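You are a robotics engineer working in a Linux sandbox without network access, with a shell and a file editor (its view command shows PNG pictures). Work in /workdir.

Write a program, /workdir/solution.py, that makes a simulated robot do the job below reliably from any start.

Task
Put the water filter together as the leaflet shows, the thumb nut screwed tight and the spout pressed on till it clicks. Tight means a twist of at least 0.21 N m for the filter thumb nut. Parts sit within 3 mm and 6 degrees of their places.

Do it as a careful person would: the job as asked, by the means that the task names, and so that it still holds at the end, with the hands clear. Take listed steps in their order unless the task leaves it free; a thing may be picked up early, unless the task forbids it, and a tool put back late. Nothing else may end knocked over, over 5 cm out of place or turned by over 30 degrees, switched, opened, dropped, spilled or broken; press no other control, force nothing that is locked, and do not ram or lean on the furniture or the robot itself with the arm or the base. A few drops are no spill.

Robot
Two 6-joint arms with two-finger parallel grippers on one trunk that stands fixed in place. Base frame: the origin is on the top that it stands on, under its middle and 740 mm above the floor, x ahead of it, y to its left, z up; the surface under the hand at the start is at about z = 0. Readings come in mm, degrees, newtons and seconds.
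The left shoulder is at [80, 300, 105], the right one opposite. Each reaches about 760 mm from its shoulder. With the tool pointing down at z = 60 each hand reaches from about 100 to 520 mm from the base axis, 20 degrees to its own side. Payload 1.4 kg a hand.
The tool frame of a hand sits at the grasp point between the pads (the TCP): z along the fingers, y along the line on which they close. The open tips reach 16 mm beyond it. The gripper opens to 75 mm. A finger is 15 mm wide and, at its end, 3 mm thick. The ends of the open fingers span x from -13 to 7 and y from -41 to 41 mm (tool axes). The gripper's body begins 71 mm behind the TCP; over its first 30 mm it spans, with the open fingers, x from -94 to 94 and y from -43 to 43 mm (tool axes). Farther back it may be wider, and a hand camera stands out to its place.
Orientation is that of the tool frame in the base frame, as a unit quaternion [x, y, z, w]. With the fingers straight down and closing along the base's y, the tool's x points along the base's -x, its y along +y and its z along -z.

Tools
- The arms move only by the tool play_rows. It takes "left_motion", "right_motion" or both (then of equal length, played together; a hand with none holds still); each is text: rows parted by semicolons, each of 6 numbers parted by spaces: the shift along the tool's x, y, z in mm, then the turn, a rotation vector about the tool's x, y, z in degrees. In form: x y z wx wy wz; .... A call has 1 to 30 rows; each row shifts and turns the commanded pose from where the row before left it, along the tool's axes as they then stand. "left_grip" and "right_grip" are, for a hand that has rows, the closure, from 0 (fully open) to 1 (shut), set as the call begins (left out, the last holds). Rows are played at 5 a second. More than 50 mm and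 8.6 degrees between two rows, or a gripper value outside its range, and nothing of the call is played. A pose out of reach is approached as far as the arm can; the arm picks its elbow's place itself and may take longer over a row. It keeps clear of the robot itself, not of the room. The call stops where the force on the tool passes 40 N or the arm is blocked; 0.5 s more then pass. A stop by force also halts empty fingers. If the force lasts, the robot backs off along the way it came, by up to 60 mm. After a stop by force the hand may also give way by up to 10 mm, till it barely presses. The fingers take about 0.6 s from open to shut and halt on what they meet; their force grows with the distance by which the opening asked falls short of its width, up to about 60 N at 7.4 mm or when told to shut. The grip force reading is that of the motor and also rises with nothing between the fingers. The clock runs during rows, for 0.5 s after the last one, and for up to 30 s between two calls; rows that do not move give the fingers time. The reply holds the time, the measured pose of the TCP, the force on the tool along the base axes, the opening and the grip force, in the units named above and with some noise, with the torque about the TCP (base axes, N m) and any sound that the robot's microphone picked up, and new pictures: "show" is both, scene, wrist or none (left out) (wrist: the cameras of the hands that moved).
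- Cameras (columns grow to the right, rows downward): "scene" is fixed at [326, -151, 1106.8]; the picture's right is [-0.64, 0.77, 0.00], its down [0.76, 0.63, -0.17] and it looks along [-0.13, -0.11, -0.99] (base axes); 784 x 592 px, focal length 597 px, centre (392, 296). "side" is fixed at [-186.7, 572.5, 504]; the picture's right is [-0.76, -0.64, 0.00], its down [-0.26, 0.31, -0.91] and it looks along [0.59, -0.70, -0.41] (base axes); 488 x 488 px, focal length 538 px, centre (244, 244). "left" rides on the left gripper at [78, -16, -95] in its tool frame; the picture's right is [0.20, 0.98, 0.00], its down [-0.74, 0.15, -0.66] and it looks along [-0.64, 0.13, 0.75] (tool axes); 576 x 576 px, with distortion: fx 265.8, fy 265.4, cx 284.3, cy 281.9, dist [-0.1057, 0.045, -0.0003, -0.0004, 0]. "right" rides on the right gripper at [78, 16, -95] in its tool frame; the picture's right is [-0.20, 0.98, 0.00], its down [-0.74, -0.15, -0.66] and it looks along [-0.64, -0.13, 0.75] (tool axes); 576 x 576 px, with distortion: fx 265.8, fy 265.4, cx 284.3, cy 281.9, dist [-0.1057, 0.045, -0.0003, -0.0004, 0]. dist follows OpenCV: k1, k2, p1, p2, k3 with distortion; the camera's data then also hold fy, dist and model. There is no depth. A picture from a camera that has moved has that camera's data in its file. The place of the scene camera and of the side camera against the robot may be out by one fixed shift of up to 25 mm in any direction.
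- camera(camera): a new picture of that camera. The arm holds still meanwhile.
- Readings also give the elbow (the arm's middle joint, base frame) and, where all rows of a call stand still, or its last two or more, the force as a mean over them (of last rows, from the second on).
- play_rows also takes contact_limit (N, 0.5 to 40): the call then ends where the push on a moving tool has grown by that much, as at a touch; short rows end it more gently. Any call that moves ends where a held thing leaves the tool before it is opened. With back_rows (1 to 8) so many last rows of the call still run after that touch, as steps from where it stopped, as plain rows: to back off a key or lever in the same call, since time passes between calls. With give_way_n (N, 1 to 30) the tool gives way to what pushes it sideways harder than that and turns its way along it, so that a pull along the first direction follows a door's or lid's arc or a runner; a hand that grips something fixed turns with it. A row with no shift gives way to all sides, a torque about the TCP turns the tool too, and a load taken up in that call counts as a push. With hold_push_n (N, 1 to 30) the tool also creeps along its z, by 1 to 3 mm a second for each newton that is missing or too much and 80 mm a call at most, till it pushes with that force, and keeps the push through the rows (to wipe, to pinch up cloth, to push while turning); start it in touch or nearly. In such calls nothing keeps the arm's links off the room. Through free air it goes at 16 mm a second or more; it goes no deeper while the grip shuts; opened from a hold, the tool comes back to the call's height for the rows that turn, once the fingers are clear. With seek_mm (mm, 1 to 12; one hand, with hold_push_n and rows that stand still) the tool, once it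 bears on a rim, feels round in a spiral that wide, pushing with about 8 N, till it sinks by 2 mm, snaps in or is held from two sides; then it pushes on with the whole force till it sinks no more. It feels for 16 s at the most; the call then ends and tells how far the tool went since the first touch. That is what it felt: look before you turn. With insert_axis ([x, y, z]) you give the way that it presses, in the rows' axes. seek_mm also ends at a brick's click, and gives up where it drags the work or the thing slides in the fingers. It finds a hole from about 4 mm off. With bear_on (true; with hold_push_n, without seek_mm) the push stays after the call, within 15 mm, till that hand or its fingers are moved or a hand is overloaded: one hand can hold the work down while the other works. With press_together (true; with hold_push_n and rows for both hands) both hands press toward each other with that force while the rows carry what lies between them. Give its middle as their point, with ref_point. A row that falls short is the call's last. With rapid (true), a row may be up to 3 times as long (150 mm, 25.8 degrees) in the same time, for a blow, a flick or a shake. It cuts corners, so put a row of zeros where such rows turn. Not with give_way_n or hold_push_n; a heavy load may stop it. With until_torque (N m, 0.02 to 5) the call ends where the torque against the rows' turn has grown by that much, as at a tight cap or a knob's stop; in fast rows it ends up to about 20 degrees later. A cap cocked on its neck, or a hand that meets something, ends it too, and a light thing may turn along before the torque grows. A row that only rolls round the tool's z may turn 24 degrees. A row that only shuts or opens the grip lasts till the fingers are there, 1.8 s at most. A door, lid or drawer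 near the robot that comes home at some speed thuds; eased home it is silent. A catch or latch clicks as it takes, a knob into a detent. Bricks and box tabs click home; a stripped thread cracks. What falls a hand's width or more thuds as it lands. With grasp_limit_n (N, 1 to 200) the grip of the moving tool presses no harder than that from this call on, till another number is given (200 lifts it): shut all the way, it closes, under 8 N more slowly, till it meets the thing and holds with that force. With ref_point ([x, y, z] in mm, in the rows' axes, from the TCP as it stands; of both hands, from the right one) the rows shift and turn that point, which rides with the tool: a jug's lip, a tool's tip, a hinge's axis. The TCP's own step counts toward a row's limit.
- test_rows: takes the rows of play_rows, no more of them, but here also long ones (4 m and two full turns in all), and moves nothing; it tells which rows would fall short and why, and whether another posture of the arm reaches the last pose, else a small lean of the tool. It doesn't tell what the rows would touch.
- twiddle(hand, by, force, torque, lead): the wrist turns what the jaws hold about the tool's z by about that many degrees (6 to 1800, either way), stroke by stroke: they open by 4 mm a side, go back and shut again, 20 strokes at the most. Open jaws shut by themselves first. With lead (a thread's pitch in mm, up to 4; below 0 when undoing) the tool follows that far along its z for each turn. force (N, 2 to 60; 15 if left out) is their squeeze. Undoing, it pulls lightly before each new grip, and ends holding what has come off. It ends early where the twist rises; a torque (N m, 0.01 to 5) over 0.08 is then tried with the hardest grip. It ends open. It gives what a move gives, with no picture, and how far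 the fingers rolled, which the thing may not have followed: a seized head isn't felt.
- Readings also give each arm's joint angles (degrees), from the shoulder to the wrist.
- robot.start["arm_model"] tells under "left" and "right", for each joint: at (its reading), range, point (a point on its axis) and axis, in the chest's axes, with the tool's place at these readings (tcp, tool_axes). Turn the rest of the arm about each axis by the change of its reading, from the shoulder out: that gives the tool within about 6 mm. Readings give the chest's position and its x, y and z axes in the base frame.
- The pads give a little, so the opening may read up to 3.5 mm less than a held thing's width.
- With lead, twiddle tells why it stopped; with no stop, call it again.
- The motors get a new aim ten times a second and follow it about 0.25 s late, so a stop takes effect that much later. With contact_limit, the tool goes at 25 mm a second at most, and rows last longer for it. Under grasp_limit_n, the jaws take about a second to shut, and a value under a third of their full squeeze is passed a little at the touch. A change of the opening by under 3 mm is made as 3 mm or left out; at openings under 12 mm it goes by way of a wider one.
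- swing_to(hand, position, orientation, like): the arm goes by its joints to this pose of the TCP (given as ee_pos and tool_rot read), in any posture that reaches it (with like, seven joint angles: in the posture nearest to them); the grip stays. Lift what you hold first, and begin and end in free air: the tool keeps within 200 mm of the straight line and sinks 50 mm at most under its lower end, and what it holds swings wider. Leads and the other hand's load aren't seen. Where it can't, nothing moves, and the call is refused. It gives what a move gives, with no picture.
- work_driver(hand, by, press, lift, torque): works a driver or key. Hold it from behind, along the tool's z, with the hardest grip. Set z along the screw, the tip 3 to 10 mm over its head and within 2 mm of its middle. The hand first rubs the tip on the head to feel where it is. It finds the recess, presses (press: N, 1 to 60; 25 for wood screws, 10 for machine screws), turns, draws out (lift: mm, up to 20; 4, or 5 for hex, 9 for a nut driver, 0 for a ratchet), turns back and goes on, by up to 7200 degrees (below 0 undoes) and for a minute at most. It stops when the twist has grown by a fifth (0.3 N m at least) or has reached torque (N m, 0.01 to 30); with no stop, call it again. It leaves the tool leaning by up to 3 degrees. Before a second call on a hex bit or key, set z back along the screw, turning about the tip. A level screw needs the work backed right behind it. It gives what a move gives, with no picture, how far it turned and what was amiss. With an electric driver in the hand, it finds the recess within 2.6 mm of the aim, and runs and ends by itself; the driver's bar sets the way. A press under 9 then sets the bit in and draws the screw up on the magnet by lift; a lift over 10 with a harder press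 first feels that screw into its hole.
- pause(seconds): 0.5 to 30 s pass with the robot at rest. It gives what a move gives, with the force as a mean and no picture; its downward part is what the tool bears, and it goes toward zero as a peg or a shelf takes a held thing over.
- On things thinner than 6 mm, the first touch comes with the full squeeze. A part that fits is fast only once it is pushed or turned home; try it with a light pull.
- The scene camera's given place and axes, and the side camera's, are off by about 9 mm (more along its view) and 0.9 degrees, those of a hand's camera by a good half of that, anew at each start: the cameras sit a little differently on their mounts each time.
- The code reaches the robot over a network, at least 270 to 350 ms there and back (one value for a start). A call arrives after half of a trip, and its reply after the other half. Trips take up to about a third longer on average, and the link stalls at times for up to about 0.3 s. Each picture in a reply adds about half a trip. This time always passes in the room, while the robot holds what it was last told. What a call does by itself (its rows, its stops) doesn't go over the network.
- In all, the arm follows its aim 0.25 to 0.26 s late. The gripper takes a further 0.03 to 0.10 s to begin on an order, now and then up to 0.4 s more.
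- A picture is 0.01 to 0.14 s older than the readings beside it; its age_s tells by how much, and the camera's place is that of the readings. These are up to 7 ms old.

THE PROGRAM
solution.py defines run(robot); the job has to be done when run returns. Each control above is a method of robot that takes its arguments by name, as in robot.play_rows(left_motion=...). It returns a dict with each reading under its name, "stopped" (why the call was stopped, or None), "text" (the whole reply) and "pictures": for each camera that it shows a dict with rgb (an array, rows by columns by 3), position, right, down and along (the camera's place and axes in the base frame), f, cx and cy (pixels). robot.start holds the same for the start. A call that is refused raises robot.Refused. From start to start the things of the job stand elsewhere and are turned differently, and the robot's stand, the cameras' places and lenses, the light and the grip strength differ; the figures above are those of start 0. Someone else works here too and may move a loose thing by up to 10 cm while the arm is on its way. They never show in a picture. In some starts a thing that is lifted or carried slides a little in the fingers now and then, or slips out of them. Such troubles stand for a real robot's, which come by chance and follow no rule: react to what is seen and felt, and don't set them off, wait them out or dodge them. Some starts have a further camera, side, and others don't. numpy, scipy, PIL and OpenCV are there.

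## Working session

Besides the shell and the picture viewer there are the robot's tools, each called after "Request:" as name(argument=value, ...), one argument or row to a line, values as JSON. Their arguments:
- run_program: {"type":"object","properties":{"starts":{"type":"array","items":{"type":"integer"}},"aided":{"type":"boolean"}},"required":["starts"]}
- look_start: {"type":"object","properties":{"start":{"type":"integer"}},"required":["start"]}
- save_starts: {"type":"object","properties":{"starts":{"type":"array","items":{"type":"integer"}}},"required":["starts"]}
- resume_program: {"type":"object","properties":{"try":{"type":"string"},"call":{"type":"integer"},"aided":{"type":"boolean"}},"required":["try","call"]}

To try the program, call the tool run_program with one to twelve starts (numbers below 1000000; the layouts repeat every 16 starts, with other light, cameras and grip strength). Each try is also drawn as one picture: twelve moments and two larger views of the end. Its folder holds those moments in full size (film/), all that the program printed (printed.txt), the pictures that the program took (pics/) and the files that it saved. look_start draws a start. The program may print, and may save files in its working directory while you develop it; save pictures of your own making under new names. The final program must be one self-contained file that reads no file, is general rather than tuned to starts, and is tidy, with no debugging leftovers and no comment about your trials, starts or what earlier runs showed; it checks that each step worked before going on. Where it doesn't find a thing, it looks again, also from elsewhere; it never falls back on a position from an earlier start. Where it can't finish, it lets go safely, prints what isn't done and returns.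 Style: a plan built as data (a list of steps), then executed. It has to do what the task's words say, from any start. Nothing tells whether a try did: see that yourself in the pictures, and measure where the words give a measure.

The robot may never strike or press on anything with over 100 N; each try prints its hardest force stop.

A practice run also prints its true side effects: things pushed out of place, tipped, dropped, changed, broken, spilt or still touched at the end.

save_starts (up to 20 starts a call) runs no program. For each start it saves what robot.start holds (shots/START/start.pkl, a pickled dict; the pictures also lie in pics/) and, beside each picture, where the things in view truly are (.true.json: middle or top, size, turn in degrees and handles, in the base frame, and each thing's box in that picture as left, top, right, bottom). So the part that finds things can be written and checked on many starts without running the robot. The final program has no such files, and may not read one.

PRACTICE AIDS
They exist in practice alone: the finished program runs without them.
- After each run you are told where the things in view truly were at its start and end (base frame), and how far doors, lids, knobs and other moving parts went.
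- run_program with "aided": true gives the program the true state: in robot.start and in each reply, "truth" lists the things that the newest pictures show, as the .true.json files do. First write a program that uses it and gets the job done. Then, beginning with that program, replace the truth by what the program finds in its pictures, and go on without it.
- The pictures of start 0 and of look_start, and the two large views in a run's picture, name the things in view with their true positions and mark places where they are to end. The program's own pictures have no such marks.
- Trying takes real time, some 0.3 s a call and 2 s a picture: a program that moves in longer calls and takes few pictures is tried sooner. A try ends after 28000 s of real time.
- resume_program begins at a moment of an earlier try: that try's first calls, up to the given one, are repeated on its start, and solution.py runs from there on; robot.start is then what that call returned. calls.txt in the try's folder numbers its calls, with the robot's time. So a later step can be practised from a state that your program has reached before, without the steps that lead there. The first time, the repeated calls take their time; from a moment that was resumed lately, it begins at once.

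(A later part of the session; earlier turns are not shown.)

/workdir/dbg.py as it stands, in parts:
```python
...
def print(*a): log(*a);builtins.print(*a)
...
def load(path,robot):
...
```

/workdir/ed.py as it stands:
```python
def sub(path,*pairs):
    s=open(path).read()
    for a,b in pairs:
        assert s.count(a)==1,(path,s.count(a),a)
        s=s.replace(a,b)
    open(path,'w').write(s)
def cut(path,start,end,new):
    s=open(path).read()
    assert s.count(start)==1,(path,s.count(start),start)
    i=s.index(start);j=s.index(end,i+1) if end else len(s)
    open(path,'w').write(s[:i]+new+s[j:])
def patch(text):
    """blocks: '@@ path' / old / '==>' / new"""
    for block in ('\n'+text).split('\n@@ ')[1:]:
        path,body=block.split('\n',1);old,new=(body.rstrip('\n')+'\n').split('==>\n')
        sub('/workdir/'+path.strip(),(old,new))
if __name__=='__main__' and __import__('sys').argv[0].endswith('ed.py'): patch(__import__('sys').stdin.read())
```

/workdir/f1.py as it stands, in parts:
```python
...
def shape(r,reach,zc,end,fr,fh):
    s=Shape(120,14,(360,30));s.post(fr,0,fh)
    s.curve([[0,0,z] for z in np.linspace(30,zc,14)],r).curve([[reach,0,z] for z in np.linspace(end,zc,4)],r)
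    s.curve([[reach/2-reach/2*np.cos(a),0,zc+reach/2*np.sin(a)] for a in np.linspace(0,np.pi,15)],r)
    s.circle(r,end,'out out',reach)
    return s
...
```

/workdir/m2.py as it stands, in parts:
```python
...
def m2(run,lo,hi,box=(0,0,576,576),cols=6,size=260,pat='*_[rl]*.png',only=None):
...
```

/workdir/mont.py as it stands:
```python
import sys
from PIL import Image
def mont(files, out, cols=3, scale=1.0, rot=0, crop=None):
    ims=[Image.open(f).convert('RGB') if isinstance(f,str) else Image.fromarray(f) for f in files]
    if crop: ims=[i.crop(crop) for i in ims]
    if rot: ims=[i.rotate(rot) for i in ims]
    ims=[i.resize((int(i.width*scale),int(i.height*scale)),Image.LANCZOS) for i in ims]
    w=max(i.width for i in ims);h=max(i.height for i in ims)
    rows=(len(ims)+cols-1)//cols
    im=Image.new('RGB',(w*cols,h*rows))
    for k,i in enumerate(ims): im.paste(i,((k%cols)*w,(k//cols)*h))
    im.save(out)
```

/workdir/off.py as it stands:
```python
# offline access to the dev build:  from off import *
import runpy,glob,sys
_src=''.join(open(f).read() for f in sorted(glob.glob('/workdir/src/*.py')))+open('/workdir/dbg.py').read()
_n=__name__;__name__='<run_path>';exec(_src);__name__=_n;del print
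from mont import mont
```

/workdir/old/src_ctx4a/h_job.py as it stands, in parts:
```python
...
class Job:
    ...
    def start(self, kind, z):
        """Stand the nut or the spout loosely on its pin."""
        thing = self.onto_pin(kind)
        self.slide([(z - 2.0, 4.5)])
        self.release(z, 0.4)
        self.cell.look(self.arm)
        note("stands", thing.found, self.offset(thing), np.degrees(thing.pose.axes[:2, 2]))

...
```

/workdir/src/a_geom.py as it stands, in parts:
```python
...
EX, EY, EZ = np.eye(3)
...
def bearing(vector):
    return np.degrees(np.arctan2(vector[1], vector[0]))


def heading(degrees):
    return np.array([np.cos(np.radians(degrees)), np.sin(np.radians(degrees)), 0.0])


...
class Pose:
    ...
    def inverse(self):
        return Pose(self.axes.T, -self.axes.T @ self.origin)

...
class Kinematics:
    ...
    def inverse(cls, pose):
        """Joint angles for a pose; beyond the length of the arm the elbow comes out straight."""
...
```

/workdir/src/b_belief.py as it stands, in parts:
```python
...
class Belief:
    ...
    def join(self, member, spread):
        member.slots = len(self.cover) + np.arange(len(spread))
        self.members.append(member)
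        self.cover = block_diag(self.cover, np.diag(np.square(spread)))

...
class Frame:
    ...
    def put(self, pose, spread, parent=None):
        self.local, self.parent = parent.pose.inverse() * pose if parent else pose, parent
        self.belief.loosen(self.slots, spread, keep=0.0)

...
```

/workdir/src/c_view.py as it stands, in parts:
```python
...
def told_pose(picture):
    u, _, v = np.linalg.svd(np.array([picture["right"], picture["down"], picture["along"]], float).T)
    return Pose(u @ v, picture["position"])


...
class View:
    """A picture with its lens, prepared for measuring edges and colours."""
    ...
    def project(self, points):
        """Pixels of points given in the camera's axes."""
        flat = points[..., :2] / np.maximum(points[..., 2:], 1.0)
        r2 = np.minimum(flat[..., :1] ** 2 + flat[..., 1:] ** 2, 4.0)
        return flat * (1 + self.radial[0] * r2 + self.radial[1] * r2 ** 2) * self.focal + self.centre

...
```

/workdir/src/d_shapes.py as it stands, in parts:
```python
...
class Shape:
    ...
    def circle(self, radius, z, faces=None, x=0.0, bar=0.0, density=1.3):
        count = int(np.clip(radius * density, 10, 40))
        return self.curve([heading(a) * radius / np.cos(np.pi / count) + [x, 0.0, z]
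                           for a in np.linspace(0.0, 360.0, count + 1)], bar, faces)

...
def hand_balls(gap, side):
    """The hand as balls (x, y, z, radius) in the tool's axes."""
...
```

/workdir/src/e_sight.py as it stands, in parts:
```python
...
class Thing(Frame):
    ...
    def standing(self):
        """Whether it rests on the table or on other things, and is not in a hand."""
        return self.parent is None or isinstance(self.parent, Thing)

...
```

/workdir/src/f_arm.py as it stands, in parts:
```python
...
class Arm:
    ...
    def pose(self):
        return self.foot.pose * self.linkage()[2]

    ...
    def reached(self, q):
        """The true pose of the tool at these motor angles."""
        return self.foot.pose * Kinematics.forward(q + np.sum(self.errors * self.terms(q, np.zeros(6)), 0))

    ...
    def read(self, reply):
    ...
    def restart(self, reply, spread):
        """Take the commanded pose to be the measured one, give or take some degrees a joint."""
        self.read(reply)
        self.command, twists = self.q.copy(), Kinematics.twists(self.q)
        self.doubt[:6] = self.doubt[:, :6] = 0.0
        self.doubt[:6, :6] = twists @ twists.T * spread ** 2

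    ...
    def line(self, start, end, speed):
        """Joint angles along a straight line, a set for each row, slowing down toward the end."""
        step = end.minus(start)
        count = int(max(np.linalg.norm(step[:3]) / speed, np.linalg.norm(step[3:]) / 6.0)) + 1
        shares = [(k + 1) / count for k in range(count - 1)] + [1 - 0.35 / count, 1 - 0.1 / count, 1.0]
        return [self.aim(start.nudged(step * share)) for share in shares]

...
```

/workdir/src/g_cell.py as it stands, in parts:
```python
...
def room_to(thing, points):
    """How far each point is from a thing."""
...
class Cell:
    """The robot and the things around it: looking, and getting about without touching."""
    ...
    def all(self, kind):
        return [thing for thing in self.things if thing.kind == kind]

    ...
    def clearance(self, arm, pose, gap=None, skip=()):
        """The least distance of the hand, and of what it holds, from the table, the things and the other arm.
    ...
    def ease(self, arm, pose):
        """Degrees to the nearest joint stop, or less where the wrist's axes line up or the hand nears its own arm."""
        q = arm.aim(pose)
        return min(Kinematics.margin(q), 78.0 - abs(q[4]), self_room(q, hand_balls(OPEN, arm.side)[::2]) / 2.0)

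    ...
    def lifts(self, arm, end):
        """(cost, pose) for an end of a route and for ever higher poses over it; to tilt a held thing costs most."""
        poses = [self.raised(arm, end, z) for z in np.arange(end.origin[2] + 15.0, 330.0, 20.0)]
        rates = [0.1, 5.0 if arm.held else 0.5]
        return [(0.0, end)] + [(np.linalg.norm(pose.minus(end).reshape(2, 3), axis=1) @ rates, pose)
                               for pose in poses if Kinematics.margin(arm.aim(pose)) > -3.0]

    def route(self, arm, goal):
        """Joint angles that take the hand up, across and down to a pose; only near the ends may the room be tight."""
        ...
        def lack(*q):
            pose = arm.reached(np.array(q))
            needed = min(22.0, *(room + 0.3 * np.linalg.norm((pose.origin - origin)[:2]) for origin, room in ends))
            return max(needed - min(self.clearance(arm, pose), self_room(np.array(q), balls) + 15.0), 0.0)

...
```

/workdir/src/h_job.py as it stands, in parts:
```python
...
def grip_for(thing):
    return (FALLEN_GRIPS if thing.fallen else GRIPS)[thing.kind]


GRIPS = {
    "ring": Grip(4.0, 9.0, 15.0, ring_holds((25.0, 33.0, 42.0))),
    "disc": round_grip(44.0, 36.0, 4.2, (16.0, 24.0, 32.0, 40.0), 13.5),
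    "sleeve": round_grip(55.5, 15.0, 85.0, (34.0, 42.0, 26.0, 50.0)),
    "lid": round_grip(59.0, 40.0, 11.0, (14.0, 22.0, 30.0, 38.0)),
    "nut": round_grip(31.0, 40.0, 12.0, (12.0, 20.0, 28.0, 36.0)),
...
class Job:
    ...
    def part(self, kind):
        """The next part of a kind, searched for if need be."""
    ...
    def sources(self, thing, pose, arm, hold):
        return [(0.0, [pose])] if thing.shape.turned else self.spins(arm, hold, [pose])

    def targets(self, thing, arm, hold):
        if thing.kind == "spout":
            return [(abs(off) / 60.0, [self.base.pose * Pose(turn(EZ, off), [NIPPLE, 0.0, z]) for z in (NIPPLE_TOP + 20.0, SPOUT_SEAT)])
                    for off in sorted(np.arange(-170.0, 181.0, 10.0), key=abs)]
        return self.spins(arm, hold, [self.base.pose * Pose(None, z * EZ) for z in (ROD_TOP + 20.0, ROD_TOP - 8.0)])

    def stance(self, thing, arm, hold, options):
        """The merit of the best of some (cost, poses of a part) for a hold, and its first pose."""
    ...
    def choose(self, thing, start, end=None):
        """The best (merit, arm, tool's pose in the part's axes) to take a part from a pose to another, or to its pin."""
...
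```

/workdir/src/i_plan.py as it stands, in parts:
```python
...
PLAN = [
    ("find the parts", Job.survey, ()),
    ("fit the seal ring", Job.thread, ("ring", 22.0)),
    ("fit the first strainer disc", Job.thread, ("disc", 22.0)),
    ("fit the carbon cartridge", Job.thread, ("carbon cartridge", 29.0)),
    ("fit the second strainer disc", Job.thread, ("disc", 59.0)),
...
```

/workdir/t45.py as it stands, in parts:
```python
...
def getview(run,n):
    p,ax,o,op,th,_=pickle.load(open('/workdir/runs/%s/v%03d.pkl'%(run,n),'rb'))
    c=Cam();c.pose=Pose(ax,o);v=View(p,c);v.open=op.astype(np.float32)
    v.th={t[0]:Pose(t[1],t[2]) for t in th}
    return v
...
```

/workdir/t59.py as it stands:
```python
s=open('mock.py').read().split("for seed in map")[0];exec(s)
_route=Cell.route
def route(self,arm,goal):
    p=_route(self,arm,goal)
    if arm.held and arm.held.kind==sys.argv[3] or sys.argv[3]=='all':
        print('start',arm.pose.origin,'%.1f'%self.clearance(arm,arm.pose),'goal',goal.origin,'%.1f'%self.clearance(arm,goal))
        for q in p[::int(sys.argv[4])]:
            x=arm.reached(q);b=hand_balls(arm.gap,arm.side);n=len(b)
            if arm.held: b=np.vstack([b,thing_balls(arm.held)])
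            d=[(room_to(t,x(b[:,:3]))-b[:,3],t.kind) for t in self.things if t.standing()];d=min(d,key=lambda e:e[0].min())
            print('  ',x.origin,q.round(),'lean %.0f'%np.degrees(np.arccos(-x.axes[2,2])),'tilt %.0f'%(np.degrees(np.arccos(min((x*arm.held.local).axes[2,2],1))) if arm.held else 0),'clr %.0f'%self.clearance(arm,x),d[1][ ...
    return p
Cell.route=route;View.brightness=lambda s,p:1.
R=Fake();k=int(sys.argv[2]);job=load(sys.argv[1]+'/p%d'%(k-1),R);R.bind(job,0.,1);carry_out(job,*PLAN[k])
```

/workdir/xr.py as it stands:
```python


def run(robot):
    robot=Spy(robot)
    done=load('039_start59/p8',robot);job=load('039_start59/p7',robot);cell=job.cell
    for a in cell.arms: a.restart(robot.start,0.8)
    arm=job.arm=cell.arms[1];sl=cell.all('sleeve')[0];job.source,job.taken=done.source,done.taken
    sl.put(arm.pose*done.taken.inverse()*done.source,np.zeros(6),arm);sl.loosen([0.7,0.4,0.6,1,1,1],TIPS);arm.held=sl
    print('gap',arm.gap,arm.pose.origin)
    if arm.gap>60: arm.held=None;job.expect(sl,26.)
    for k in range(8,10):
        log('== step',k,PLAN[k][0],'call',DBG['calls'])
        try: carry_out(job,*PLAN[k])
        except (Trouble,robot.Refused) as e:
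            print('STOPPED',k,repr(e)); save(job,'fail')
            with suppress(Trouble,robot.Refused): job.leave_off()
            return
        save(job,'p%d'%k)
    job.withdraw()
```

```bash
cd /workdir && cat > t60.py <<'EOF'
exec(open('/workdir/t45.py').read().split("if __name__")[0])
for n in (56,65,66,68,69,70,71):
    v=getview('040_start59',n);P=v.th['spout'];print(n,P.origin,'%.0f'%bearing(P.axes[:,0]),np.degrees(P.axes[:2,2]),'lid',v.th['lid'].origin,'eye',v.eye.origin)
cv2.imwrite('/workdir/v/a.png',cv2.resize(np.hstack([cv2.imread(glob.glob('/workdir/runs/040_start59/o%03d*'%n)[0]) for n in (68,69,70)]),None,fx=.45,fy=.45,interpolation=cv2.INTER_AREA))
EOF
python3 t60.py; OMP_NUM_THREADS=1 python3 t59.py 040_start59 9 all 1 | cut -c1-140 | awk '/^start/{n=0} {n++; a[NR]=$0} END{for(i=1;i<=NR;i++) if(a[i] ~ /spout [0-4]?[0-9] |^start/) print a[i]}'
```

```text
56 [350.3  99.2   6. ] 168 [1.  0.1] lid [285.8 171.7   5.9] eye [ 246.7 -252.5  300.7]
65 [350.1  99.3   6.1] 168 [-2.5  3. ] lid [285.7 171.7   5.9] eye [ 274.6 -304.3  166.3]
66 [350.1  99.3   6.1] 168 [-2.5  3.8] lid [285.7 171.7   5.9] eye [ 280.4 -307.2  241.9]
68 [351.2  97.9   6.8] 168 [-2.1  3.7] lid [285.1 172.6   5.4] eye [260.3  64.3 135.3]
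69 [351.2  97.8   6.7] 168 [-2.2  2.9] lid [285.3 172.6   5.6] eye [258.2  64.5 105.3]
70 [351.3  97.8   6.7] 168 [-2.5  2.6] lid [285.3 170.4  47.4] eye [255.6  64.4 132. ]
71 [351.3  97.7   6.7] 168 [-2.5  2.6] lid [ 383.7 -235.2  185.2] eye [ 272.5 -239.9  268.6]
start [ 339.  -246.4  230.7] 71.0 goal [285.2 165.8  80.8] 15.5
   [341.9  85.5 168.3] [54. 34. 50. 69.  7. 17.] lean 26 tilt 0 clr 30 spout 30 [ 2.  37.4 14.   2. ]
   [325.  114.2 157.9] [57. 37. 47. 68.  7. 18.] lean 27 tilt 0 clr 31 spout 31 [  2.  -37.4  14.    2. ]
   [309.2 136.8 148.8] [60. 40. 45. 67.  8. 18.] lean 27 tilt 0 clr 26 spout 26 [  2.  -37.4  14.    2. ]
   [296.4 152.9 141.8] [62. 42. 43. 67.  8. 19.] lean 27 tilt 0 clr 34 spout 35 [  2.  -38.4   5.    3. ]
   [288.  162.6 137.4] [63. 43. 42. 67.  8. 19.] lean 28 tilt 0 clr 38 spout 40 [  1.  -39.4  -8.    4. ]
   [285.1 165.8 135.9] [64. 44. 42. 67.  8. 19.] lean 28 tilt 0 clr 40 spout 42 [  1.  -39.4  -8.    4. ]
   [285.1 165.8 117.5] [64. 45. 43. 66.  8. 19.] lean 26 tilt 0 clr 30 spout 34 [ -1.  -42.9 -24.    7. ]
   [285.1 165.8  99.2] [64. 47. 43. 66.  8. 19.] lean 24 tilt 0 clr 22 spout 28 [ -4.  -46.9 -42.   10. ]
   [285.1 165.8  87.3] [64. 48. 43. 65.  8. 19.] lean 23 tilt 0 clr 18 spout 25 [ -6.  -49.9 -58.   12. ]
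   [285.1 165.8  82.7] [64. 49. 43. 65.  8. 19.] lean 22 tilt 0 clr 16 spout 23 [ -6.  -49.9 -58.   12. ]
   [285.1 165.8  80.9] [64. 49. 43. 65.  8. 19.] lean 22 tilt 0 clr 15 spout 22 [ -6.  -49.9 -58.   12. ]
start [284.  163.3  71. ] 8.3 goal [ 378.  -237.7  205.1] 33.0
   [284.  163.3  89.8] [64. 47. 46. 64.  8. 18.] lean 23 tilt 1 clr 15 spout 20 [ -4. -40. -42.  10.]
   [284.  163.3 108.6] [64. 46. 44. 66.  8. 18.] lean 25 tilt 2 clr 23 spout 27 held
   [284.  163.3 127.4] [64. 45. 41. 68.  9. 18.] lean 26 tilt 4 clr 27 spout 28 held
   [284.  163.3 139.5] [64. 45. 38. 70.  9. 18.] lean 27 tilt 5 clr 30 spout 32 held
   [287.1 160.3 147.4] [63. 45. 37. 71.  8. 18.] lean 27 tilt 5 clr 29 spout 30 held
   [295.9 151.4 151.2] [62. 44. 38. 71.  8. 17.] lean 27 tilt 5 clr 20 spout 22 held
   [309.6 136.4 157.2] [60. 42. 40. 71.  8. 16.] lean 27 tilt 5 clr 15 spout 19 held
   [326.7 115.3 165.1] [57. 40. 42. 72.  7. 15.] lean 27 tilt 5 clr 24 spout 27 held
   [345.4  88.3 174.4] [53. 37. 44. 72.  7. 14.] lean 26 tilt 4 clr 34 spout 36 [ 2.  30.5 14.   2. ]
```

View /workdir/v/a.png

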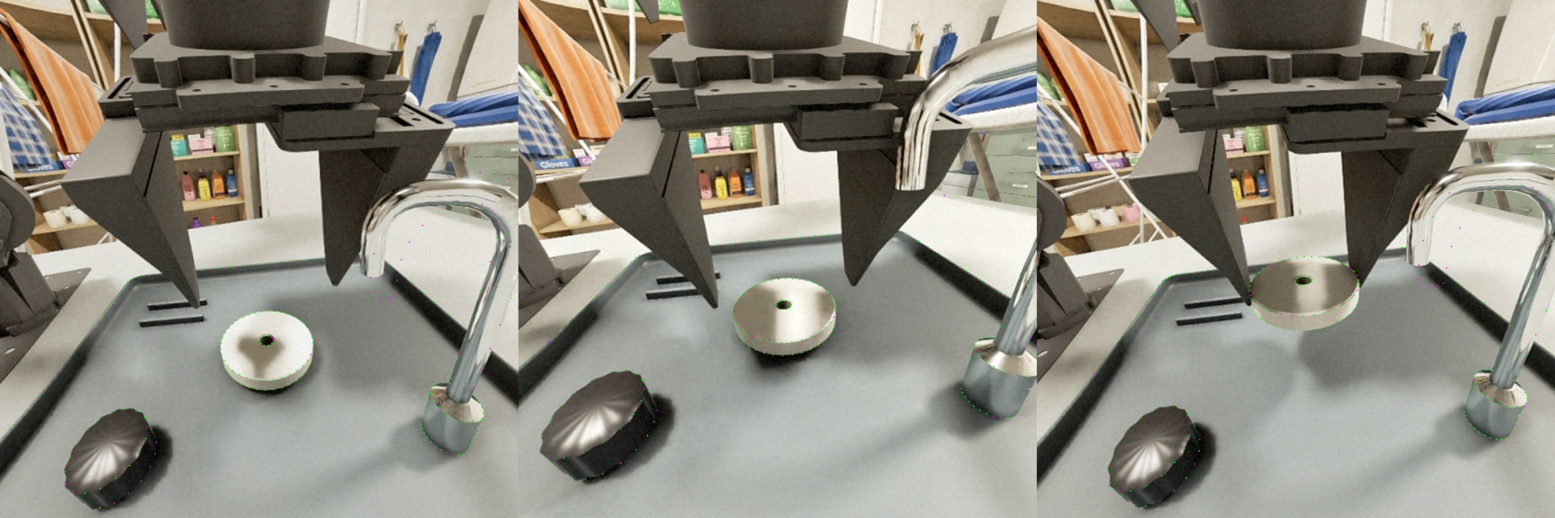

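```bash
cd /workdir && cat m2.py | head -20; ls runs/038_start59/film runs/040_start59/film; python3 - <<'EOF'
import cv2,numpy as np,json
fs=['038_start59/pics/%03d_right'%n for n in (213,215,222)]+['039_start59/pics/%03d_right'%n for n in (194,196,199)]
import glob
print([f.split('/')[-1][:3] for f in sorted(glob.glob('/workdir/runs/039_start59/pics/*.png'))][58:68])
P=sorted(glob.glob('/workdir/runs/039_start59/pics/*.png'))
fs=['/workdir/runs/038_start59/pics/%03d_right.png'%n for n in (213,215,222)]+P[61:64]
for f in fs: print(f[-30:],json.load(open(f[:-4]+'.json'))['position'],json.load(open(f[:-4]+'.json'))['along'])
ims=[cv2.imread(f)[::-1,::-1][176:] for f in fs]
cv2.imwrite('/workdir/v/a.png',cv2.resize(np.vstack([np.hstack(ims[:3]),np.hstack(ims[3:])]),None,fx=.8,fy=.8,interpolation=cv2.INTER_AREA))
EOF
```

```text
import glob,sys,cv2,numpy as np
def m2(run,lo,hi,box=(0,0,576,576),cols=6,size=260,pat='*_[rl]*.png',only=None):
    ims=[]
    for f in sorted(glob.glob('/workdir/runs/%s/pics/%s'%(run,pat))):
        n=int(f.split('/')[-1][:3])
        if lo<=n<=hi and (only is None or n in only):
            im=cv2.imread(f)[::-1,::-1][box[1]:box[3],box[0]:box[2]]
            im=cv2.resize(im,None,fx=size/im.shape[1],fy=size/im.shape[1],interpolation=cv2.INTER_AREA if size<im.shape[1] else cv2.INTER_CUBIC)
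            cv2.putText(im,f.split('/')[-1][:5],(3,14),0,.5,(0,0,255),1);ims.append(im)
    while len(ims)%cols: ims.append(ims[0]*0)
    cv2.imwrite('/workdir/v/a.png',np.vstack([np.hstack(ims[i:i+cols]) for i in range(0,len(ims),cols)]))
runs/038_start59/film:
00_0s.png
01_44s.png
02_114s.png
03_163s.png
04_233s.png
05_325s.png
06_505s.png
07_698s.png
08_864s.png
09_1012s.png
10_1163s.png
11_1302s.png

runs/040_start59/film:
00_0s.png
01_34s.png
02_70s.png
03_106s.png
04_137s.png
05_173s.png
06_220s.png
07_276s.png
08_345s.png
09_428s.png
10_532s.png
11_639s.png
['196', '199', '204', '206', '208', '215', '217', '220', '222', '227']
038_start59/pics/213_right.png [273.7, 126.4, 193.2] [0.7576, 0.6526, -0.0054]
038_start59/pics/215_right.png [273.4, 126.1, 167.1] [0.7577, 0.6411, -0.1216]
038_start59/pics/222_right.png [268.1, 123.0, 164.4] [0.7694, 0.6233, -0.1395]
039_start59/pics/206_right.png [273.8, 125.5, 189.5] [0.7587, 0.6513, -0.0152]
039_start59/pics/208_right.png [274.4, 127.6, 164.3] [0.7538, 0.648, -0.1092]
039_start59/pics/215_right.png [271.9, 124.1, 168.1] [0.7621, 0.6396, -0.1002]
```

View /workdir/v/a.png

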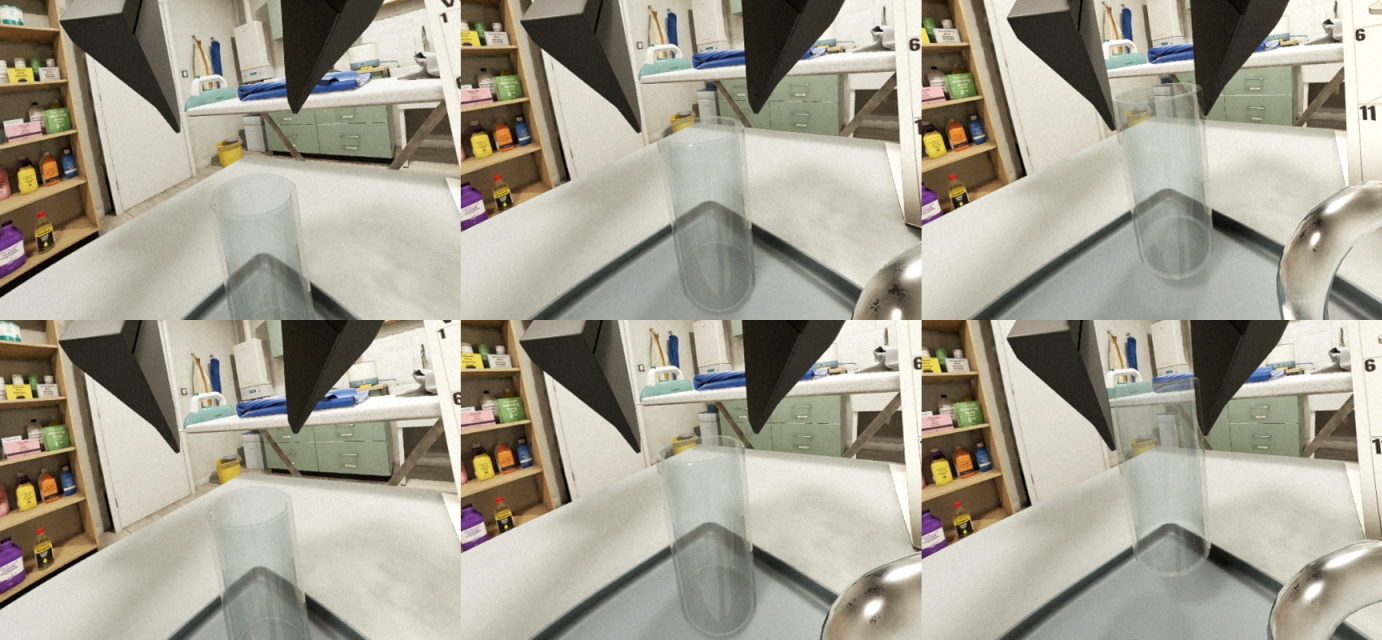

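```bash
cd /workdir && cat > t61.py <<'EOF'
exec(open('/workdir/off.py').read())
ims=[]
for n in (0,1,2,3,4,5,6,7):
    st=pickle.load(open('/workdir/shots/%d/start.pkl'%n,'rb'))
    if 'side' not in st['pictures']: continue
    class Rb: start=st
    cell=Cell(Rb)
    for cam,a in (('side',cell.arms[0]),('scene',cell.arms[0])):
        class C: parent=None;pose=told_pose(st['pictures'][cam])
        v=View(st['pictures'][cam],C);b=hand_balls(75,a.side)[-5:];P=v.eye.inverse()(a.pose(b[:,:3]));px=v.project(P)
        c=px[-2];half=int(110*v.focal[0]/P[-1,2]);k=400/(2*half)
        if not (20<c[0]<v.rgb.shape[1]-20 and 20<c[1]<v.rgb.shape[0]-20): continue
        im=cv2.getRectSubPix((255*(v.rgb/255)**.6).astype(np.uint8),(2*half,2*half),tuple(map(float,c)));im=cv2.resize(im,(400,400),interpolation=cv2.INTER_CUBIC)[...,::-1].copy()
        for p,r,z in zip(px,b[:,3],P[:,2]): cv2.circle(im,tuple(((p-c)*k+200).astype(int)),int(r*v.focal[0]/z*k),(0,255,0),1)
        ims.append(im)
print(len(ims));cv2.imwrite('/workdir/v/a.png',np.hstack(ims[:4]))
EOF
python3 t61.py
```

```text
14
```

View /workdir/v/a.png

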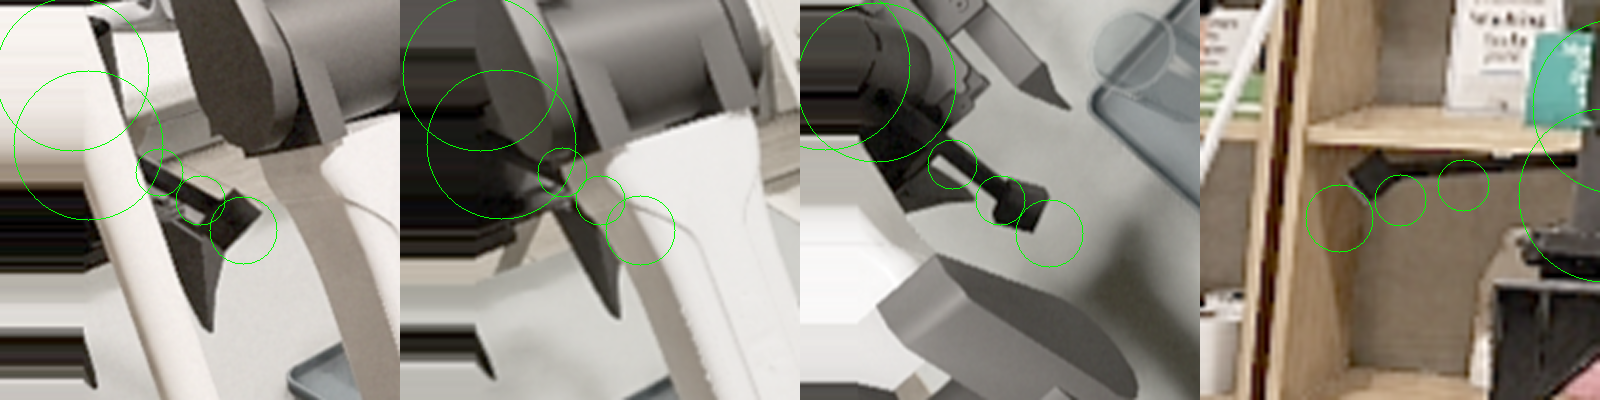

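```bash
cd /workdir && cat > t62.py <<'EOF'
exec(open('/workdir/off.py').read());note=lambda *a:None
def tight(job,thing,arm,P):
    best=(99,)
    for gap in (grip_for(thing).open,grip_for(thing).width):
        b=hand_balls(gap,arm.side)
        for t in job.cell.things:
            if t is not thing and t.kind not in ('tray','ribs') and t.standing():
                d=room_to(t,P(b[:,:3]))-b[:,3]
                if d.min()<best[0]: best=(d.min(),t.kind[:4],b[d.argmin()],P(b[d.argmin(),:3]))
    return best
if __name__=='__main__':
    job=load('039_start59/p7',None);sl=job.cell.all('sleeve')[0]
    done=load('039_start59/p8',None);print('taken',tight(job,sl,done.arm,done.taken))
    for h in GRIPS['sleeve'].holds:
        arm=job.cell.arms[1];m,p=job.stance(sl,arm,h,job.sources(sl,sl.pose,arm,h));print('%.1f ease %.1f'%(m,job.cell.ease(arm,p*h)),tight(job,sl,arm,p*h))
    for r in ['031_start%d'%k for k in (32,33,35,36,37,39,40,41,42,43)]+['033_start%d'%k for k in (38,44,45,46,47,50)]:
        out=[]
        for k in (1,2,3,4,5,6,7,8,9,10,13):
            job=load(r+'/p%d'%(k-1),None);job.cell.hunt=lambda t:None;t=job.part(PLAN[k][2][0]);m,arm,g=job.choose(t,t.pose);b=tight(job,t,arm,t.pose*g)
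            if b[0]<16 and b[2][2]<-20: out.append('%s m%.1f %.0f %s z%.0f'%(t.kind[:4],m,b[0],b[1],b[2][2]))
        print(r[9:],' | '.join(out),flush=True)
EOF
OMP_NUM_THREADS=1 python3 t62.py
```

```text
taken (np.float64(21.997136471785083), 'spou', array([  84.,   16., -103.,   19.]), array([272.9, 117.7, 126. ]))
-16.7 ease -16.7 (np.float64(61.450897682091494), 'spou', array([-33. , -42.8, -24. ,   7. ]), array([361.5, 170.2, 137.3]))
7.7 ease 21.3 (np.float64(18.718579288982895), 'spou', array([  84.,   16., -103.,   19.]), array([273.2, 116.3, 118.2]))
-16.7 ease -16.7 (np.float64(58.97901291267084), 'spou', array([-48. , -46.8, -42. ,  10. ]), array([361.1, 162.9, 158.8]))
7.7 ease 40.1 (np.float64(18.583349667336392), 'spou', array([  84.,   16., -103.,   19.]), array([271.6, 114.5,  98.4]))
32 lid m7.2 6 spou z-58
33 lid m7.2 7 spou z-58
35 lid m6.9 6 spou z-58
36 lid m7.3 6 spou z-58
37 lid m7.5 6 spou z-58
39 lid m7.1 6 spou z-58
40 lid m7.2 9 spou z-58
41 lid m7.6 10 spou z-58Traceback (most recent call last):
  File "/workdir/t62.py", line 19, in <module>
    job=load(r+'/p%d'%(k-1),None);job.cell.hunt=lambda t:None;t=job.part(PLAN[k][2][0]);m,arm,g=job.choose(t,t.pose);b=tight(job,t,arm,t.pose*g)
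  File "<string>", line 2117, in load
FileNotFoundError: [Errno 2] No such file or directory: '/workdir/runs/031_start42/p12.pkl'
```

```bash
cd /workdir && cat > t63.py <<'EOF'
exec(open('/workdir/t62.py').read().split("if __name__")[0])
start=pickle.load(open('/workdir/runs/040_start59/start.pkl','rb'))
done=load('039_start59/p8',None);job=load('039_start59/p7',None);c=job.cell
for a in c.arms: a.restart(start,0.8)
a=job.arm=c.arms[1];sl=c.all('sleeve')[0];sp=c.all('spout')[0]
sl.put(a.pose*done.taken.inverse()*done.source,np.zeros(6),a);a.held=sl;hold=sl.local.inverse()
goal=job.stance(sl,a,hold,job.targets(sl,a,hold))[1]*hold
print(c.clearance(a,a.pose),sp.pose.origin)
pts=np.array([28*heading(x)+z*EZ for x in range(0,360,6) for z in range(-19,117,4)])
path=[a.q]+c.route(a,goal)
for q in path[:12]:
    P=a.reached(q);print((P*sl.local).origin,q.round(1),'clr %.0f sleeve-spout %.0f'%(c.clearance(a,P),room_to(sp,(P*sl.local)(pts)).min()),'hand %.0f'%tight(job,sl,a,P)[0],*tight(job,sl,a,P)[2:])
EOF
OMP_NUM_THREADS=1 python3 t63.py; python3 - <<'EOF'
import cv2,numpy as np
ims=[cv2.imread('/workdir/runs/%s'%f) for f in ('040_start59/film/09_428s.png','040_start59/film/10_532s.png','038_start59/film/06_505s.png','038_start59/film/07_698s.png')]
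print(ims[0].shape);cv2.imwrite('/workdir/v/a.png',cv2.resize(np.hstack(ims),None,fx=1500/4/ims[0].shape[1],fy=1500/4/ims[0].shape[1]))
EOF
sed -n '184,186p' runs/038_start59/calls.txt; head -3 runs/040_start59/calls.txt
```

```text
12.72255306725858 [350.3  99.2   6. ]
[373.7 206.5  42.1] [ 60.2  48.5  38.2  52.2  -7.8 -11.4] clr 12 sleeve-spout 73 hand 45 [  84.   16. -103.   19.] [265.8 113.3 159.6]
[376.7 203.1  44.6] [ 59.7  48.1  38.5  52.3  -7.8 -11.3] clr 15 sleeve-spout 71 hand 44 [  84.   16. -103.   19.] [268.1 110.5 161.9]
[383.7 193.4  50.9] [ 58.6  46.9  39.2  52.9  -7.6 -11. ] clr 12 sleeve-spout 63 hand 44 [  84.   16. -103.   19.] [273.8 102.5 168.3]
[394.3 177.3  61. ] [ 56.8  45.   40.3  53.7  -7.3 -10.6] clr 19 sleeve-spout 54 hand 48 [  84.   16. -103.   19.] [282.4  89.  178.5]
[407.4 154.8  74.3] [ 54.4  42.3  41.9  54.9  -6.9 -10.1] clr 32 sleeve-spout 46 hand 60 [  84.   16. -103.   19.] [292.9  70.2 192. ]
[421.4 126.2  90.1] [51.4 39.1 43.8 56.3 -6.5 -9.4] clr 43 sleeve-spout 42 hand 80 [ 2.  30.2  5.   3. ] [395.8 142.6 178.9]
[434.5  92.3 107.4] [47.9 35.4 46.  57.9 -5.9 -8.6] clr 51 sleeve-spout 51 hand 91 [ 2.  37.2 14.   2. ] [410.  119.  189.4]
[445.   54.  125.4] [44.  31.2 48.4 59.7 -5.3 -7.7] clr 72 sleeve-spout 72 hand 99
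[451.8  12.9 143.1] [39.9 26.8 51.  61.7 -4.6 -6.7] clr 101 sleeve-spout 102 hand 99
[453.9 -29.2 159.7] [35.7 22.3 53.7 63.7 -4.  -5.7] clr 126 sleeve-spout 136 hand 99
[451.3 -70.2 174.5] [31.4 17.7 56.4 65.7 -3.3 -4.8] clr 130 sleeve-spout 172 hand 99
[ 444.6 -108.6  187.1] [27.3 13.3 59.  67.6 -2.7 -3.8] clr 96 sleeve-spout 205 hand 99
(400, 640, 3)
184 489.8 s play_rows
185 495.7 s play_rows
186 496.8 s play_rows
1 2.8 s play_rows
2 6.2 s play_rows
3 9.2 s play_rows
```

```bash
cd /workdir && python3 - <<'EOF'
from m2 import m2
m2('038_start59',26,80,box=(0,176,576,576),cols=4,size=380)
EOF
```

```text
(no output)
```

View /workdir/v/a.png

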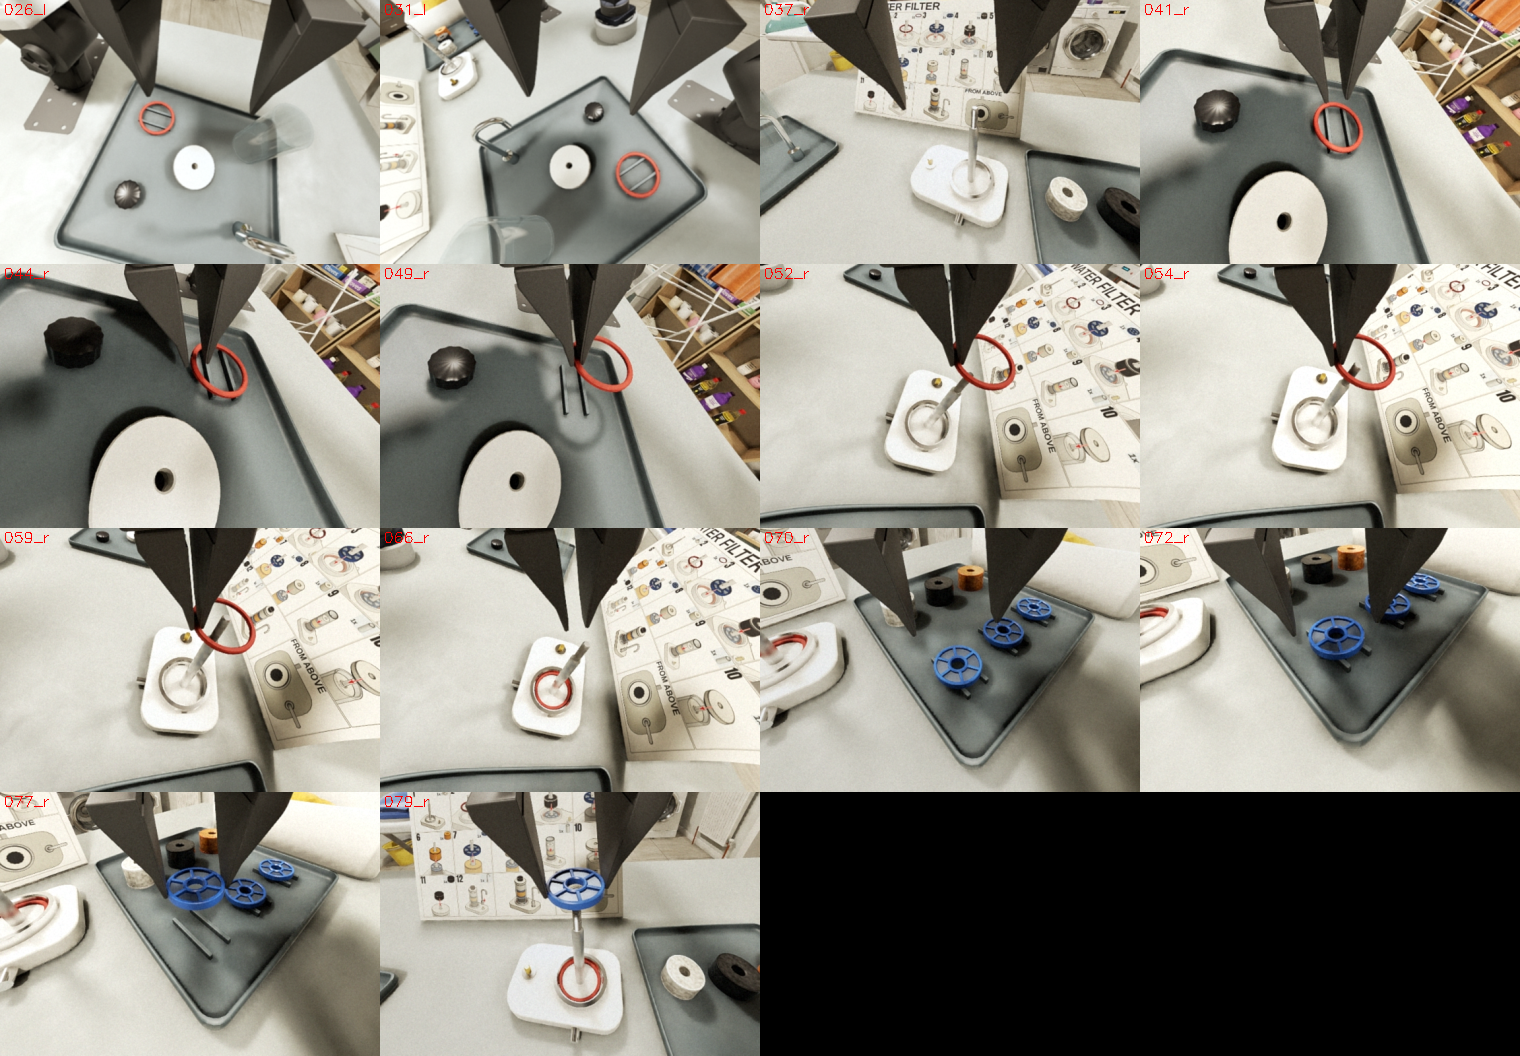

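```bash
cd /workdir && printf 'def run(robot):\n    pass\n' > solution.py
```

```text
(no output)
```

Request:
resume_program(
  try="038_start59",
  call=184,
)

```text
start 59: the program ran to its end; ended at 490 s after 0 calls; force stops 0; side effects: wf sleeve is still touched; picture: runs/041_start59/film.png
truly, at the start (base frame, mm): filter base middle [382.0, -215.0, 82.0], turned 82.0 degrees; seal ring middle [217.0, 241.0, 15.0], turned -101.0 degrees; strainer disc middle [260.0, -372.0, 17.0], turned -90.0 degrees; carbon cartridge middle [380.0, -440.0, 21.0], turned -90.0 degrees; strainer disc middle [260.0, -440.0, 17.0], turned -90.0 degrees; resin cartridge middle [380.0, -508.0, 21.0], turned -90.0 degrees; strainer disc middle [260.0, -508.0, 17.0], turned -90.0 degrees; mineral cartridge middle [380.0, -372.0, 21.0], turned -90.0 degrees; filter sleeve middle [374.0, 211.0, 64.0], turned -101.0 degrees; filter lid middle [280.0, 173.0, 14.0], turned -101.0 degrees; filter thumb nut middle [196.0, 133.0, 16.0], turned -101.0 degrees; filter spout middle [330.0, 102.0, 66.0], turned 169.0 degrees; housing tray middle [280.0, 173.0, 10.0], turned -101.0 degrees; cartridge tray middle [330.0, -440.0, 9.0], turned -90.0 degrees; filter leaflet middle [597.0, -111.0, 133.0], turned -90.0 degrees; small washing tub middle [315.0, -680.0, 45.0], turned -90.0 degrees
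truly, at the end (base frame, mm): filter base middle [382.0, -215.0, 82.0], turned 82.0 degrees; seal ring middle [380.0, -235.0, 24.0], turned -172.0 degrees; strainer disc middle [379.0, -235.0, 25.0], turned -51.0 degrees; carbon cartridge middle [380.0, -236.0, 44.0], turned -57.0 degrees; strainer disc middle [379.0, -235.0, 62.0], turned -42.0 degrees; resin cartridge middle [380.0, -235.0, 81.0], turned -43.0 degrees; strainer disc middle [380.0, -235.0, 99.0], turned -34.0 degrees; mineral cartridge middle [379.0, -235.0, 118.0], turned -59.0 degrees; filter sleeve middle [369.0, 206.0, 81.0], turned -100.0 degrees; filter lid middle [279.0, 174.0, 14.0], turned -101.0 degrees; filter thumb nut middle [195.0, 134.0, 16.0], turned -101.0 degrees; filter spout middle [329.0, 112.0, 65.0], turned 148.0 degrees; housing tray middle [279.0, 174.0, 10.0], turned -101.0 degrees; filter leaflet middle [597.0, -111.0, 133.0], turned -90.0 degrees; orange flannel middle [30.0, 752.0, 234.0], its own corners [[26.0, 889.0, 144.0], [20.0, 625.0, 144.0], [31.0, 625.0, 149.0], [39.0, 882.0, 149.0]], 8% lying open
```

Request:
resume_program(
  try="038_start59",
  call=178,
)

```text
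start 59: the program ran to its end; ended at 475 s after 0 calls; force stops 0; side effects: none; picture: runs/042_start59/film.png
truly, at the start (base frame, mm): filter base middle [382.0, -215.0, 82.0], turned 82.0 degrees; seal ring middle [217.0, 241.0, 15.0], turned -101.0 degrees; strainer disc middle [260.0, -372.0, 17.0], turned -90.0 degrees; carbon cartridge middle [380.0, -440.0, 21.0], turned -90.0 degrees; strainer disc middle [260.0, -440.0, 17.0], turned -90.0 degrees; resin cartridge middle [380.0, -508.0, 21.0], turned -90.0 degrees; strainer disc middle [260.0, -508.0, 17.0], turned -90.0 degrees; mineral cartridge middle [380.0, -372.0, 21.0], turned -90.0 degrees; filter sleeve middle [374.0, 211.0, 64.0], turned -101.0 degrees; filter lid middle [280.0, 173.0, 14.0], turned -101.0 degrees; filter thumb nut middle [196.0, 133.0, 16.0], turned -101.0 degrees; filter spout middle [330.0, 102.0, 66.0], turned 169.0 degrees; housing tray middle [280.0, 173.0, 10.0], turned -101.0 degrees; cartridge tray middle [330.0, -440.0, 9.0], turned -90.0 degrees; filter leaflet middle [597.0, -111.0, 133.0], turned -90.0 degrees; small washing tub middle [315.0, -680.0, 45.0], turned -90.0 degrees
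truly, at the end (base frame, mm): filter base middle [382.0, -215.0, 82.0], turned 82.0 degrees; seal ring middle [380.0, -235.0, 24.0], turned -172.0 degrees; strainer disc middle [379.0, -235.0, 25.0], turned -51.0 degrees; carbon cartridge middle [380.0, -236.0, 44.0], turned -57.0 degrees; strainer disc middle [379.0, -235.0, 62.0], turned -42.0 degrees; resin cartridge middle [380.0, -235.0, 81.0], turned -43.0 degrees; strainer disc middle [380.0, -235.0, 99.0], turned -34.0 degrees; mineral cartridge middle [379.0, -235.0, 118.0], turned -59.0 degrees; filter sleeve middle [373.0, 212.0, 64.0], turned -101.0 degrees; filter lid middle [279.0, 174.0, 14.0], turned -101.0 degrees; filter thumb nut middle [195.0, 134.0, 16.0], turned -101.0 degrees; filter spout middle [329.0, 112.0, 65.0], turned 148.0 degrees; housing tray middle [279.0, 174.0, 10.0], turned -101.0 degrees; filter leaflet middle [597.0, -111.0, 133.0], turned -90.0 degrees; orange flannel middle [30.0, 752.0, 234.0], its own corners [[26.0, 889.0, 144.0], [20.0, 625.0, 144.0], [31.0, 625.0, 149.0], [39.0, 882.0, 149.0]], 8% lying open
```

```bash
cd /workdir && export OMP_NUM_THREADS=1; echo NEW; python3 t59.py 039_start59 1 all 1 | grep -E "spout (-|[0-2]?[0-9] )|^start" | cut -c1-140; mv src src_new; cp -r old/src_ctx10b src; echo OLD; python3 t59.py 039_start59 1 all 1 | grep -E "spout (-|[0-2]?[0-9] )|^start" | cut -c1-140; rm -r src; mv src_new src
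```

```text
NEW
start [ 324.2 -226.7  228.8] 66.0 goal [221.5 206.9  74.9] 9.3
   [331.1  72.5 144. ] [59. 22. 76. 57.  3. 70.] lean 24 tilt 0 clr 23 spout 23 [ -3. -39.  14.   2.]
   [311.4 107.7 131.8] [63. 25. 75. 55.  3. 76.] lean 24 tilt 0 clr 26 spout 26 [ 2. 39. 14.  2.]
start [223.7 206.4  72.1] 20.3 goal [ 353.9 -242.9  197.9] 27.9
   [317.1 103.6 163.3] [63. 21. 75. 57.  1. 94.] lean 26 tilt 0 clr 22 spout 22 [ 2.  3. 14.  2.]
OLD
start [ 324.2 -226.7  228.8] 66.0 goal [221.5 206.9  74.9] 9.3
   [331.9  73.8 133.6] [59. 22. 78. 55.  3. 69.] lean 24 tilt 0 clr 16 spout 16 [ -3. -39.  14.   2.]
   [312.  108.8 120.3] [63. 25. 77. 52.  3. 76.] lean 24 tilt 0 clr 24 spout 24 [ 2. 39. 14.  2.]
   [249.6 183.   87.5] [73. 32. 75. 47.  3. 90.] lean 25 tilt 0 clr 20 spout 27 [  84.   16. -103.   19.]
   [234.4 196.4  80.6] [75. 33. 75. 46.  3. 93.] lean 25 tilt 0 clr 20 spout 27 [  84.   16. -103.   19.]
start [223.4 206.3  71.9] 20.1 goal [ 353.7 -242.3  197.9] 27.9
```

```bash
cd /workdir && python3 ed.py <<'EOF'
@@ src/g_cell.py
            middle = [a + (b - a) * share for share in np.sin(np.linspace(0, np.pi / 2, count + 3)[1:]) ** 2]
            path = ((arm.line(start, first, 25.0)[:-2] if first is not start else []) + middle
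                    + (arm.line(last, goal, 25.0) if last is not goal else []))
            if all(cost + lack(*q) ** 2 < best[0] for q in path):
                best = cost + max(lack(*q) for q in path) ** 2, path
==>
            up = arm.line(start, first, 25.0)[:-2] if first is not start else []
            across = [a + (b - a) * share for share in np.sin(np.linspace(0, np.pi / 2, count + 3)[1:]) ** 2]
            down = arm.line(last, goal, 25.0) if last is not goal else []
            checks = up + down + list(np.linspace(a, b, 2 * count))
            if all(cost + lack(*q) ** 2 < best[0] for q in checks):
                best = cost + max(lack(*q) for q in checks) ** 2, up + across + down
@@ src/g_cell.py
        options = [(up + down, first, last) for (up, first), (down, last) in product(self.lifts(arm, start), self.lifts(arm, goal))]
==>
        options = [(a + b, first, last) for (a, first), (b, last) in product(self.lifts(arm, start), self.lifts(arm, goal))]
EOF
export OMP_NUM_THREADS=1; python3 t59.py 039_start59 1 all 1 | grep -E "spout (-|[0-3]?[0-9] )|^start" | cut -c1-140; (python3 t58.py 031_start{32,35,36,40} > /tmp/a.txt 2>&1 &  python3 t58.py 033_start{38,45,46,47} > /tmp/b.txt 2>&1; wait); cat /tmp/a.txt /tmp/b.txt | sed "s/\['.*'\] //"; ./mk.sh xr.py
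```

```text
start [ 324.2 -226.7  228.8] 66.0 goal [221.5 206.9  74.9] 9.3
   [331.8  73.7 147.9] [59. 22. 75. 58.  3. 70.] lean 24 tilt 0 clr 27 spout 27 [ -3. -39.  14.   2.]
   [311.9 108.7 134.7] [63. 25. 74. 56.  3. 76.] lean 24 tilt 0 clr 25 spout 25 [ 2. 39. 14.  2.]
   [290.2 139.  122.3] [67. 28. 73. 53.  3. 81.] lean 25 tilt 0 clr 33 spout 34 [ 2. 39. 14.  2.]
   [221.4 206.8  80.1] [77. 34. 73. 46.  3. 95.] lean 25 tilt 0 clr 11 spout 38 [  84.   16. -103.   19.]
   [221.4 206.8  76.3] [77. 34. 74. 45.  3. 95.] lean 25 tilt 0 clr 10 spout 36 [  84.   16. -103.   19.]
   [221.4 206.8  74.8] [77. 34. 74. 45.  3. 95.] lean 25 tilt 0 clr 9 spout 35 [  84.   16. -103.   19.]
start [223.7 206.4  72.1] 20.3 goal [ 353.9 -242.9  197.9] 27.9
   [294.5 135.3 154.1] [67. 24. 72. 56.  2. 95.] lean 26 tilt 0 clr 36 spout 37 held
   [317.1 103.6 163.3] [63. 21. 75. 57.  1. 94.] lean 26 tilt 0 clr 22 spout 22 [ 2.  3. 14.  2.]
   [338.2  66.9 172.3] [58. 17. 79. 58.  1. 93.] lean 26 tilt 0 clr 32 spout 33 held
32 rows 574 cpu 1.6 marg 3.0 q4 14 rin+35/0/21 min+35/0/31 sle+35/8/25 lid+15/0/19 nut+15/0/22 spo+115/18/24 empty [21. 21. 21.]
35 rows 607 cpu 0.9 marg 3.4 q4 20 rin+35/3/23 min+15/0/24 sle+35/2/23 lid+0/1/19 nut+15/1/31 spo+15/1/18 empty [20. 24. 27.]
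36 rows 526 cpu 2.0 marg 2.8 q4 15 rin+15/0/10 min+15/0/21 sle+42/0/33 lid+1/0/19 nut+15/0/25 spo+22/5/23 empty [ 2. 20. 22.]
press the spout on: the spout has not clicked home
40 rows 577 cpu 2.8 marg 3.6 q4 19 rin+35/0/22 min+35/0/32 sle+35/6/23 lid+0/0/16 nut+15/0/23 spo+155/28/19 empty [13. 20. 22.]
38 rows 537 cpu 3.4 marg 3.6 q4 12 rin+15/0/24 min+15/0/21 sle+35/8/17 lid+1/0/25 nut+15/0/22 spo+155/26/17 empty [20. 22. 22.]
45 rows 526 cpu 0.4 marg 4.3 q4 23 rin+3/0/22 min+15/0/22 sle+35/2/29 lid+15/8/18 nut+15/0/27 spo+40/4/16 empty [18. 22. 24.]
46 rows 528 cpu 0.6 marg 3.6 q4 17 rin+15/0/24 min+35/0/32 sle+36/4/26 lid+0/0/18 nut+15/0/25 spo+10/7/8 empty [17. 20. 22.]
47 rows 685 cpu 0.7 marg 3.9 q4 26 rin+55/4/21 min+15/0/24 sle+35/2/22 lid+0/2/19 nut+15/1/33 spo+17/1/22 empty [15. 26. 28.]
```

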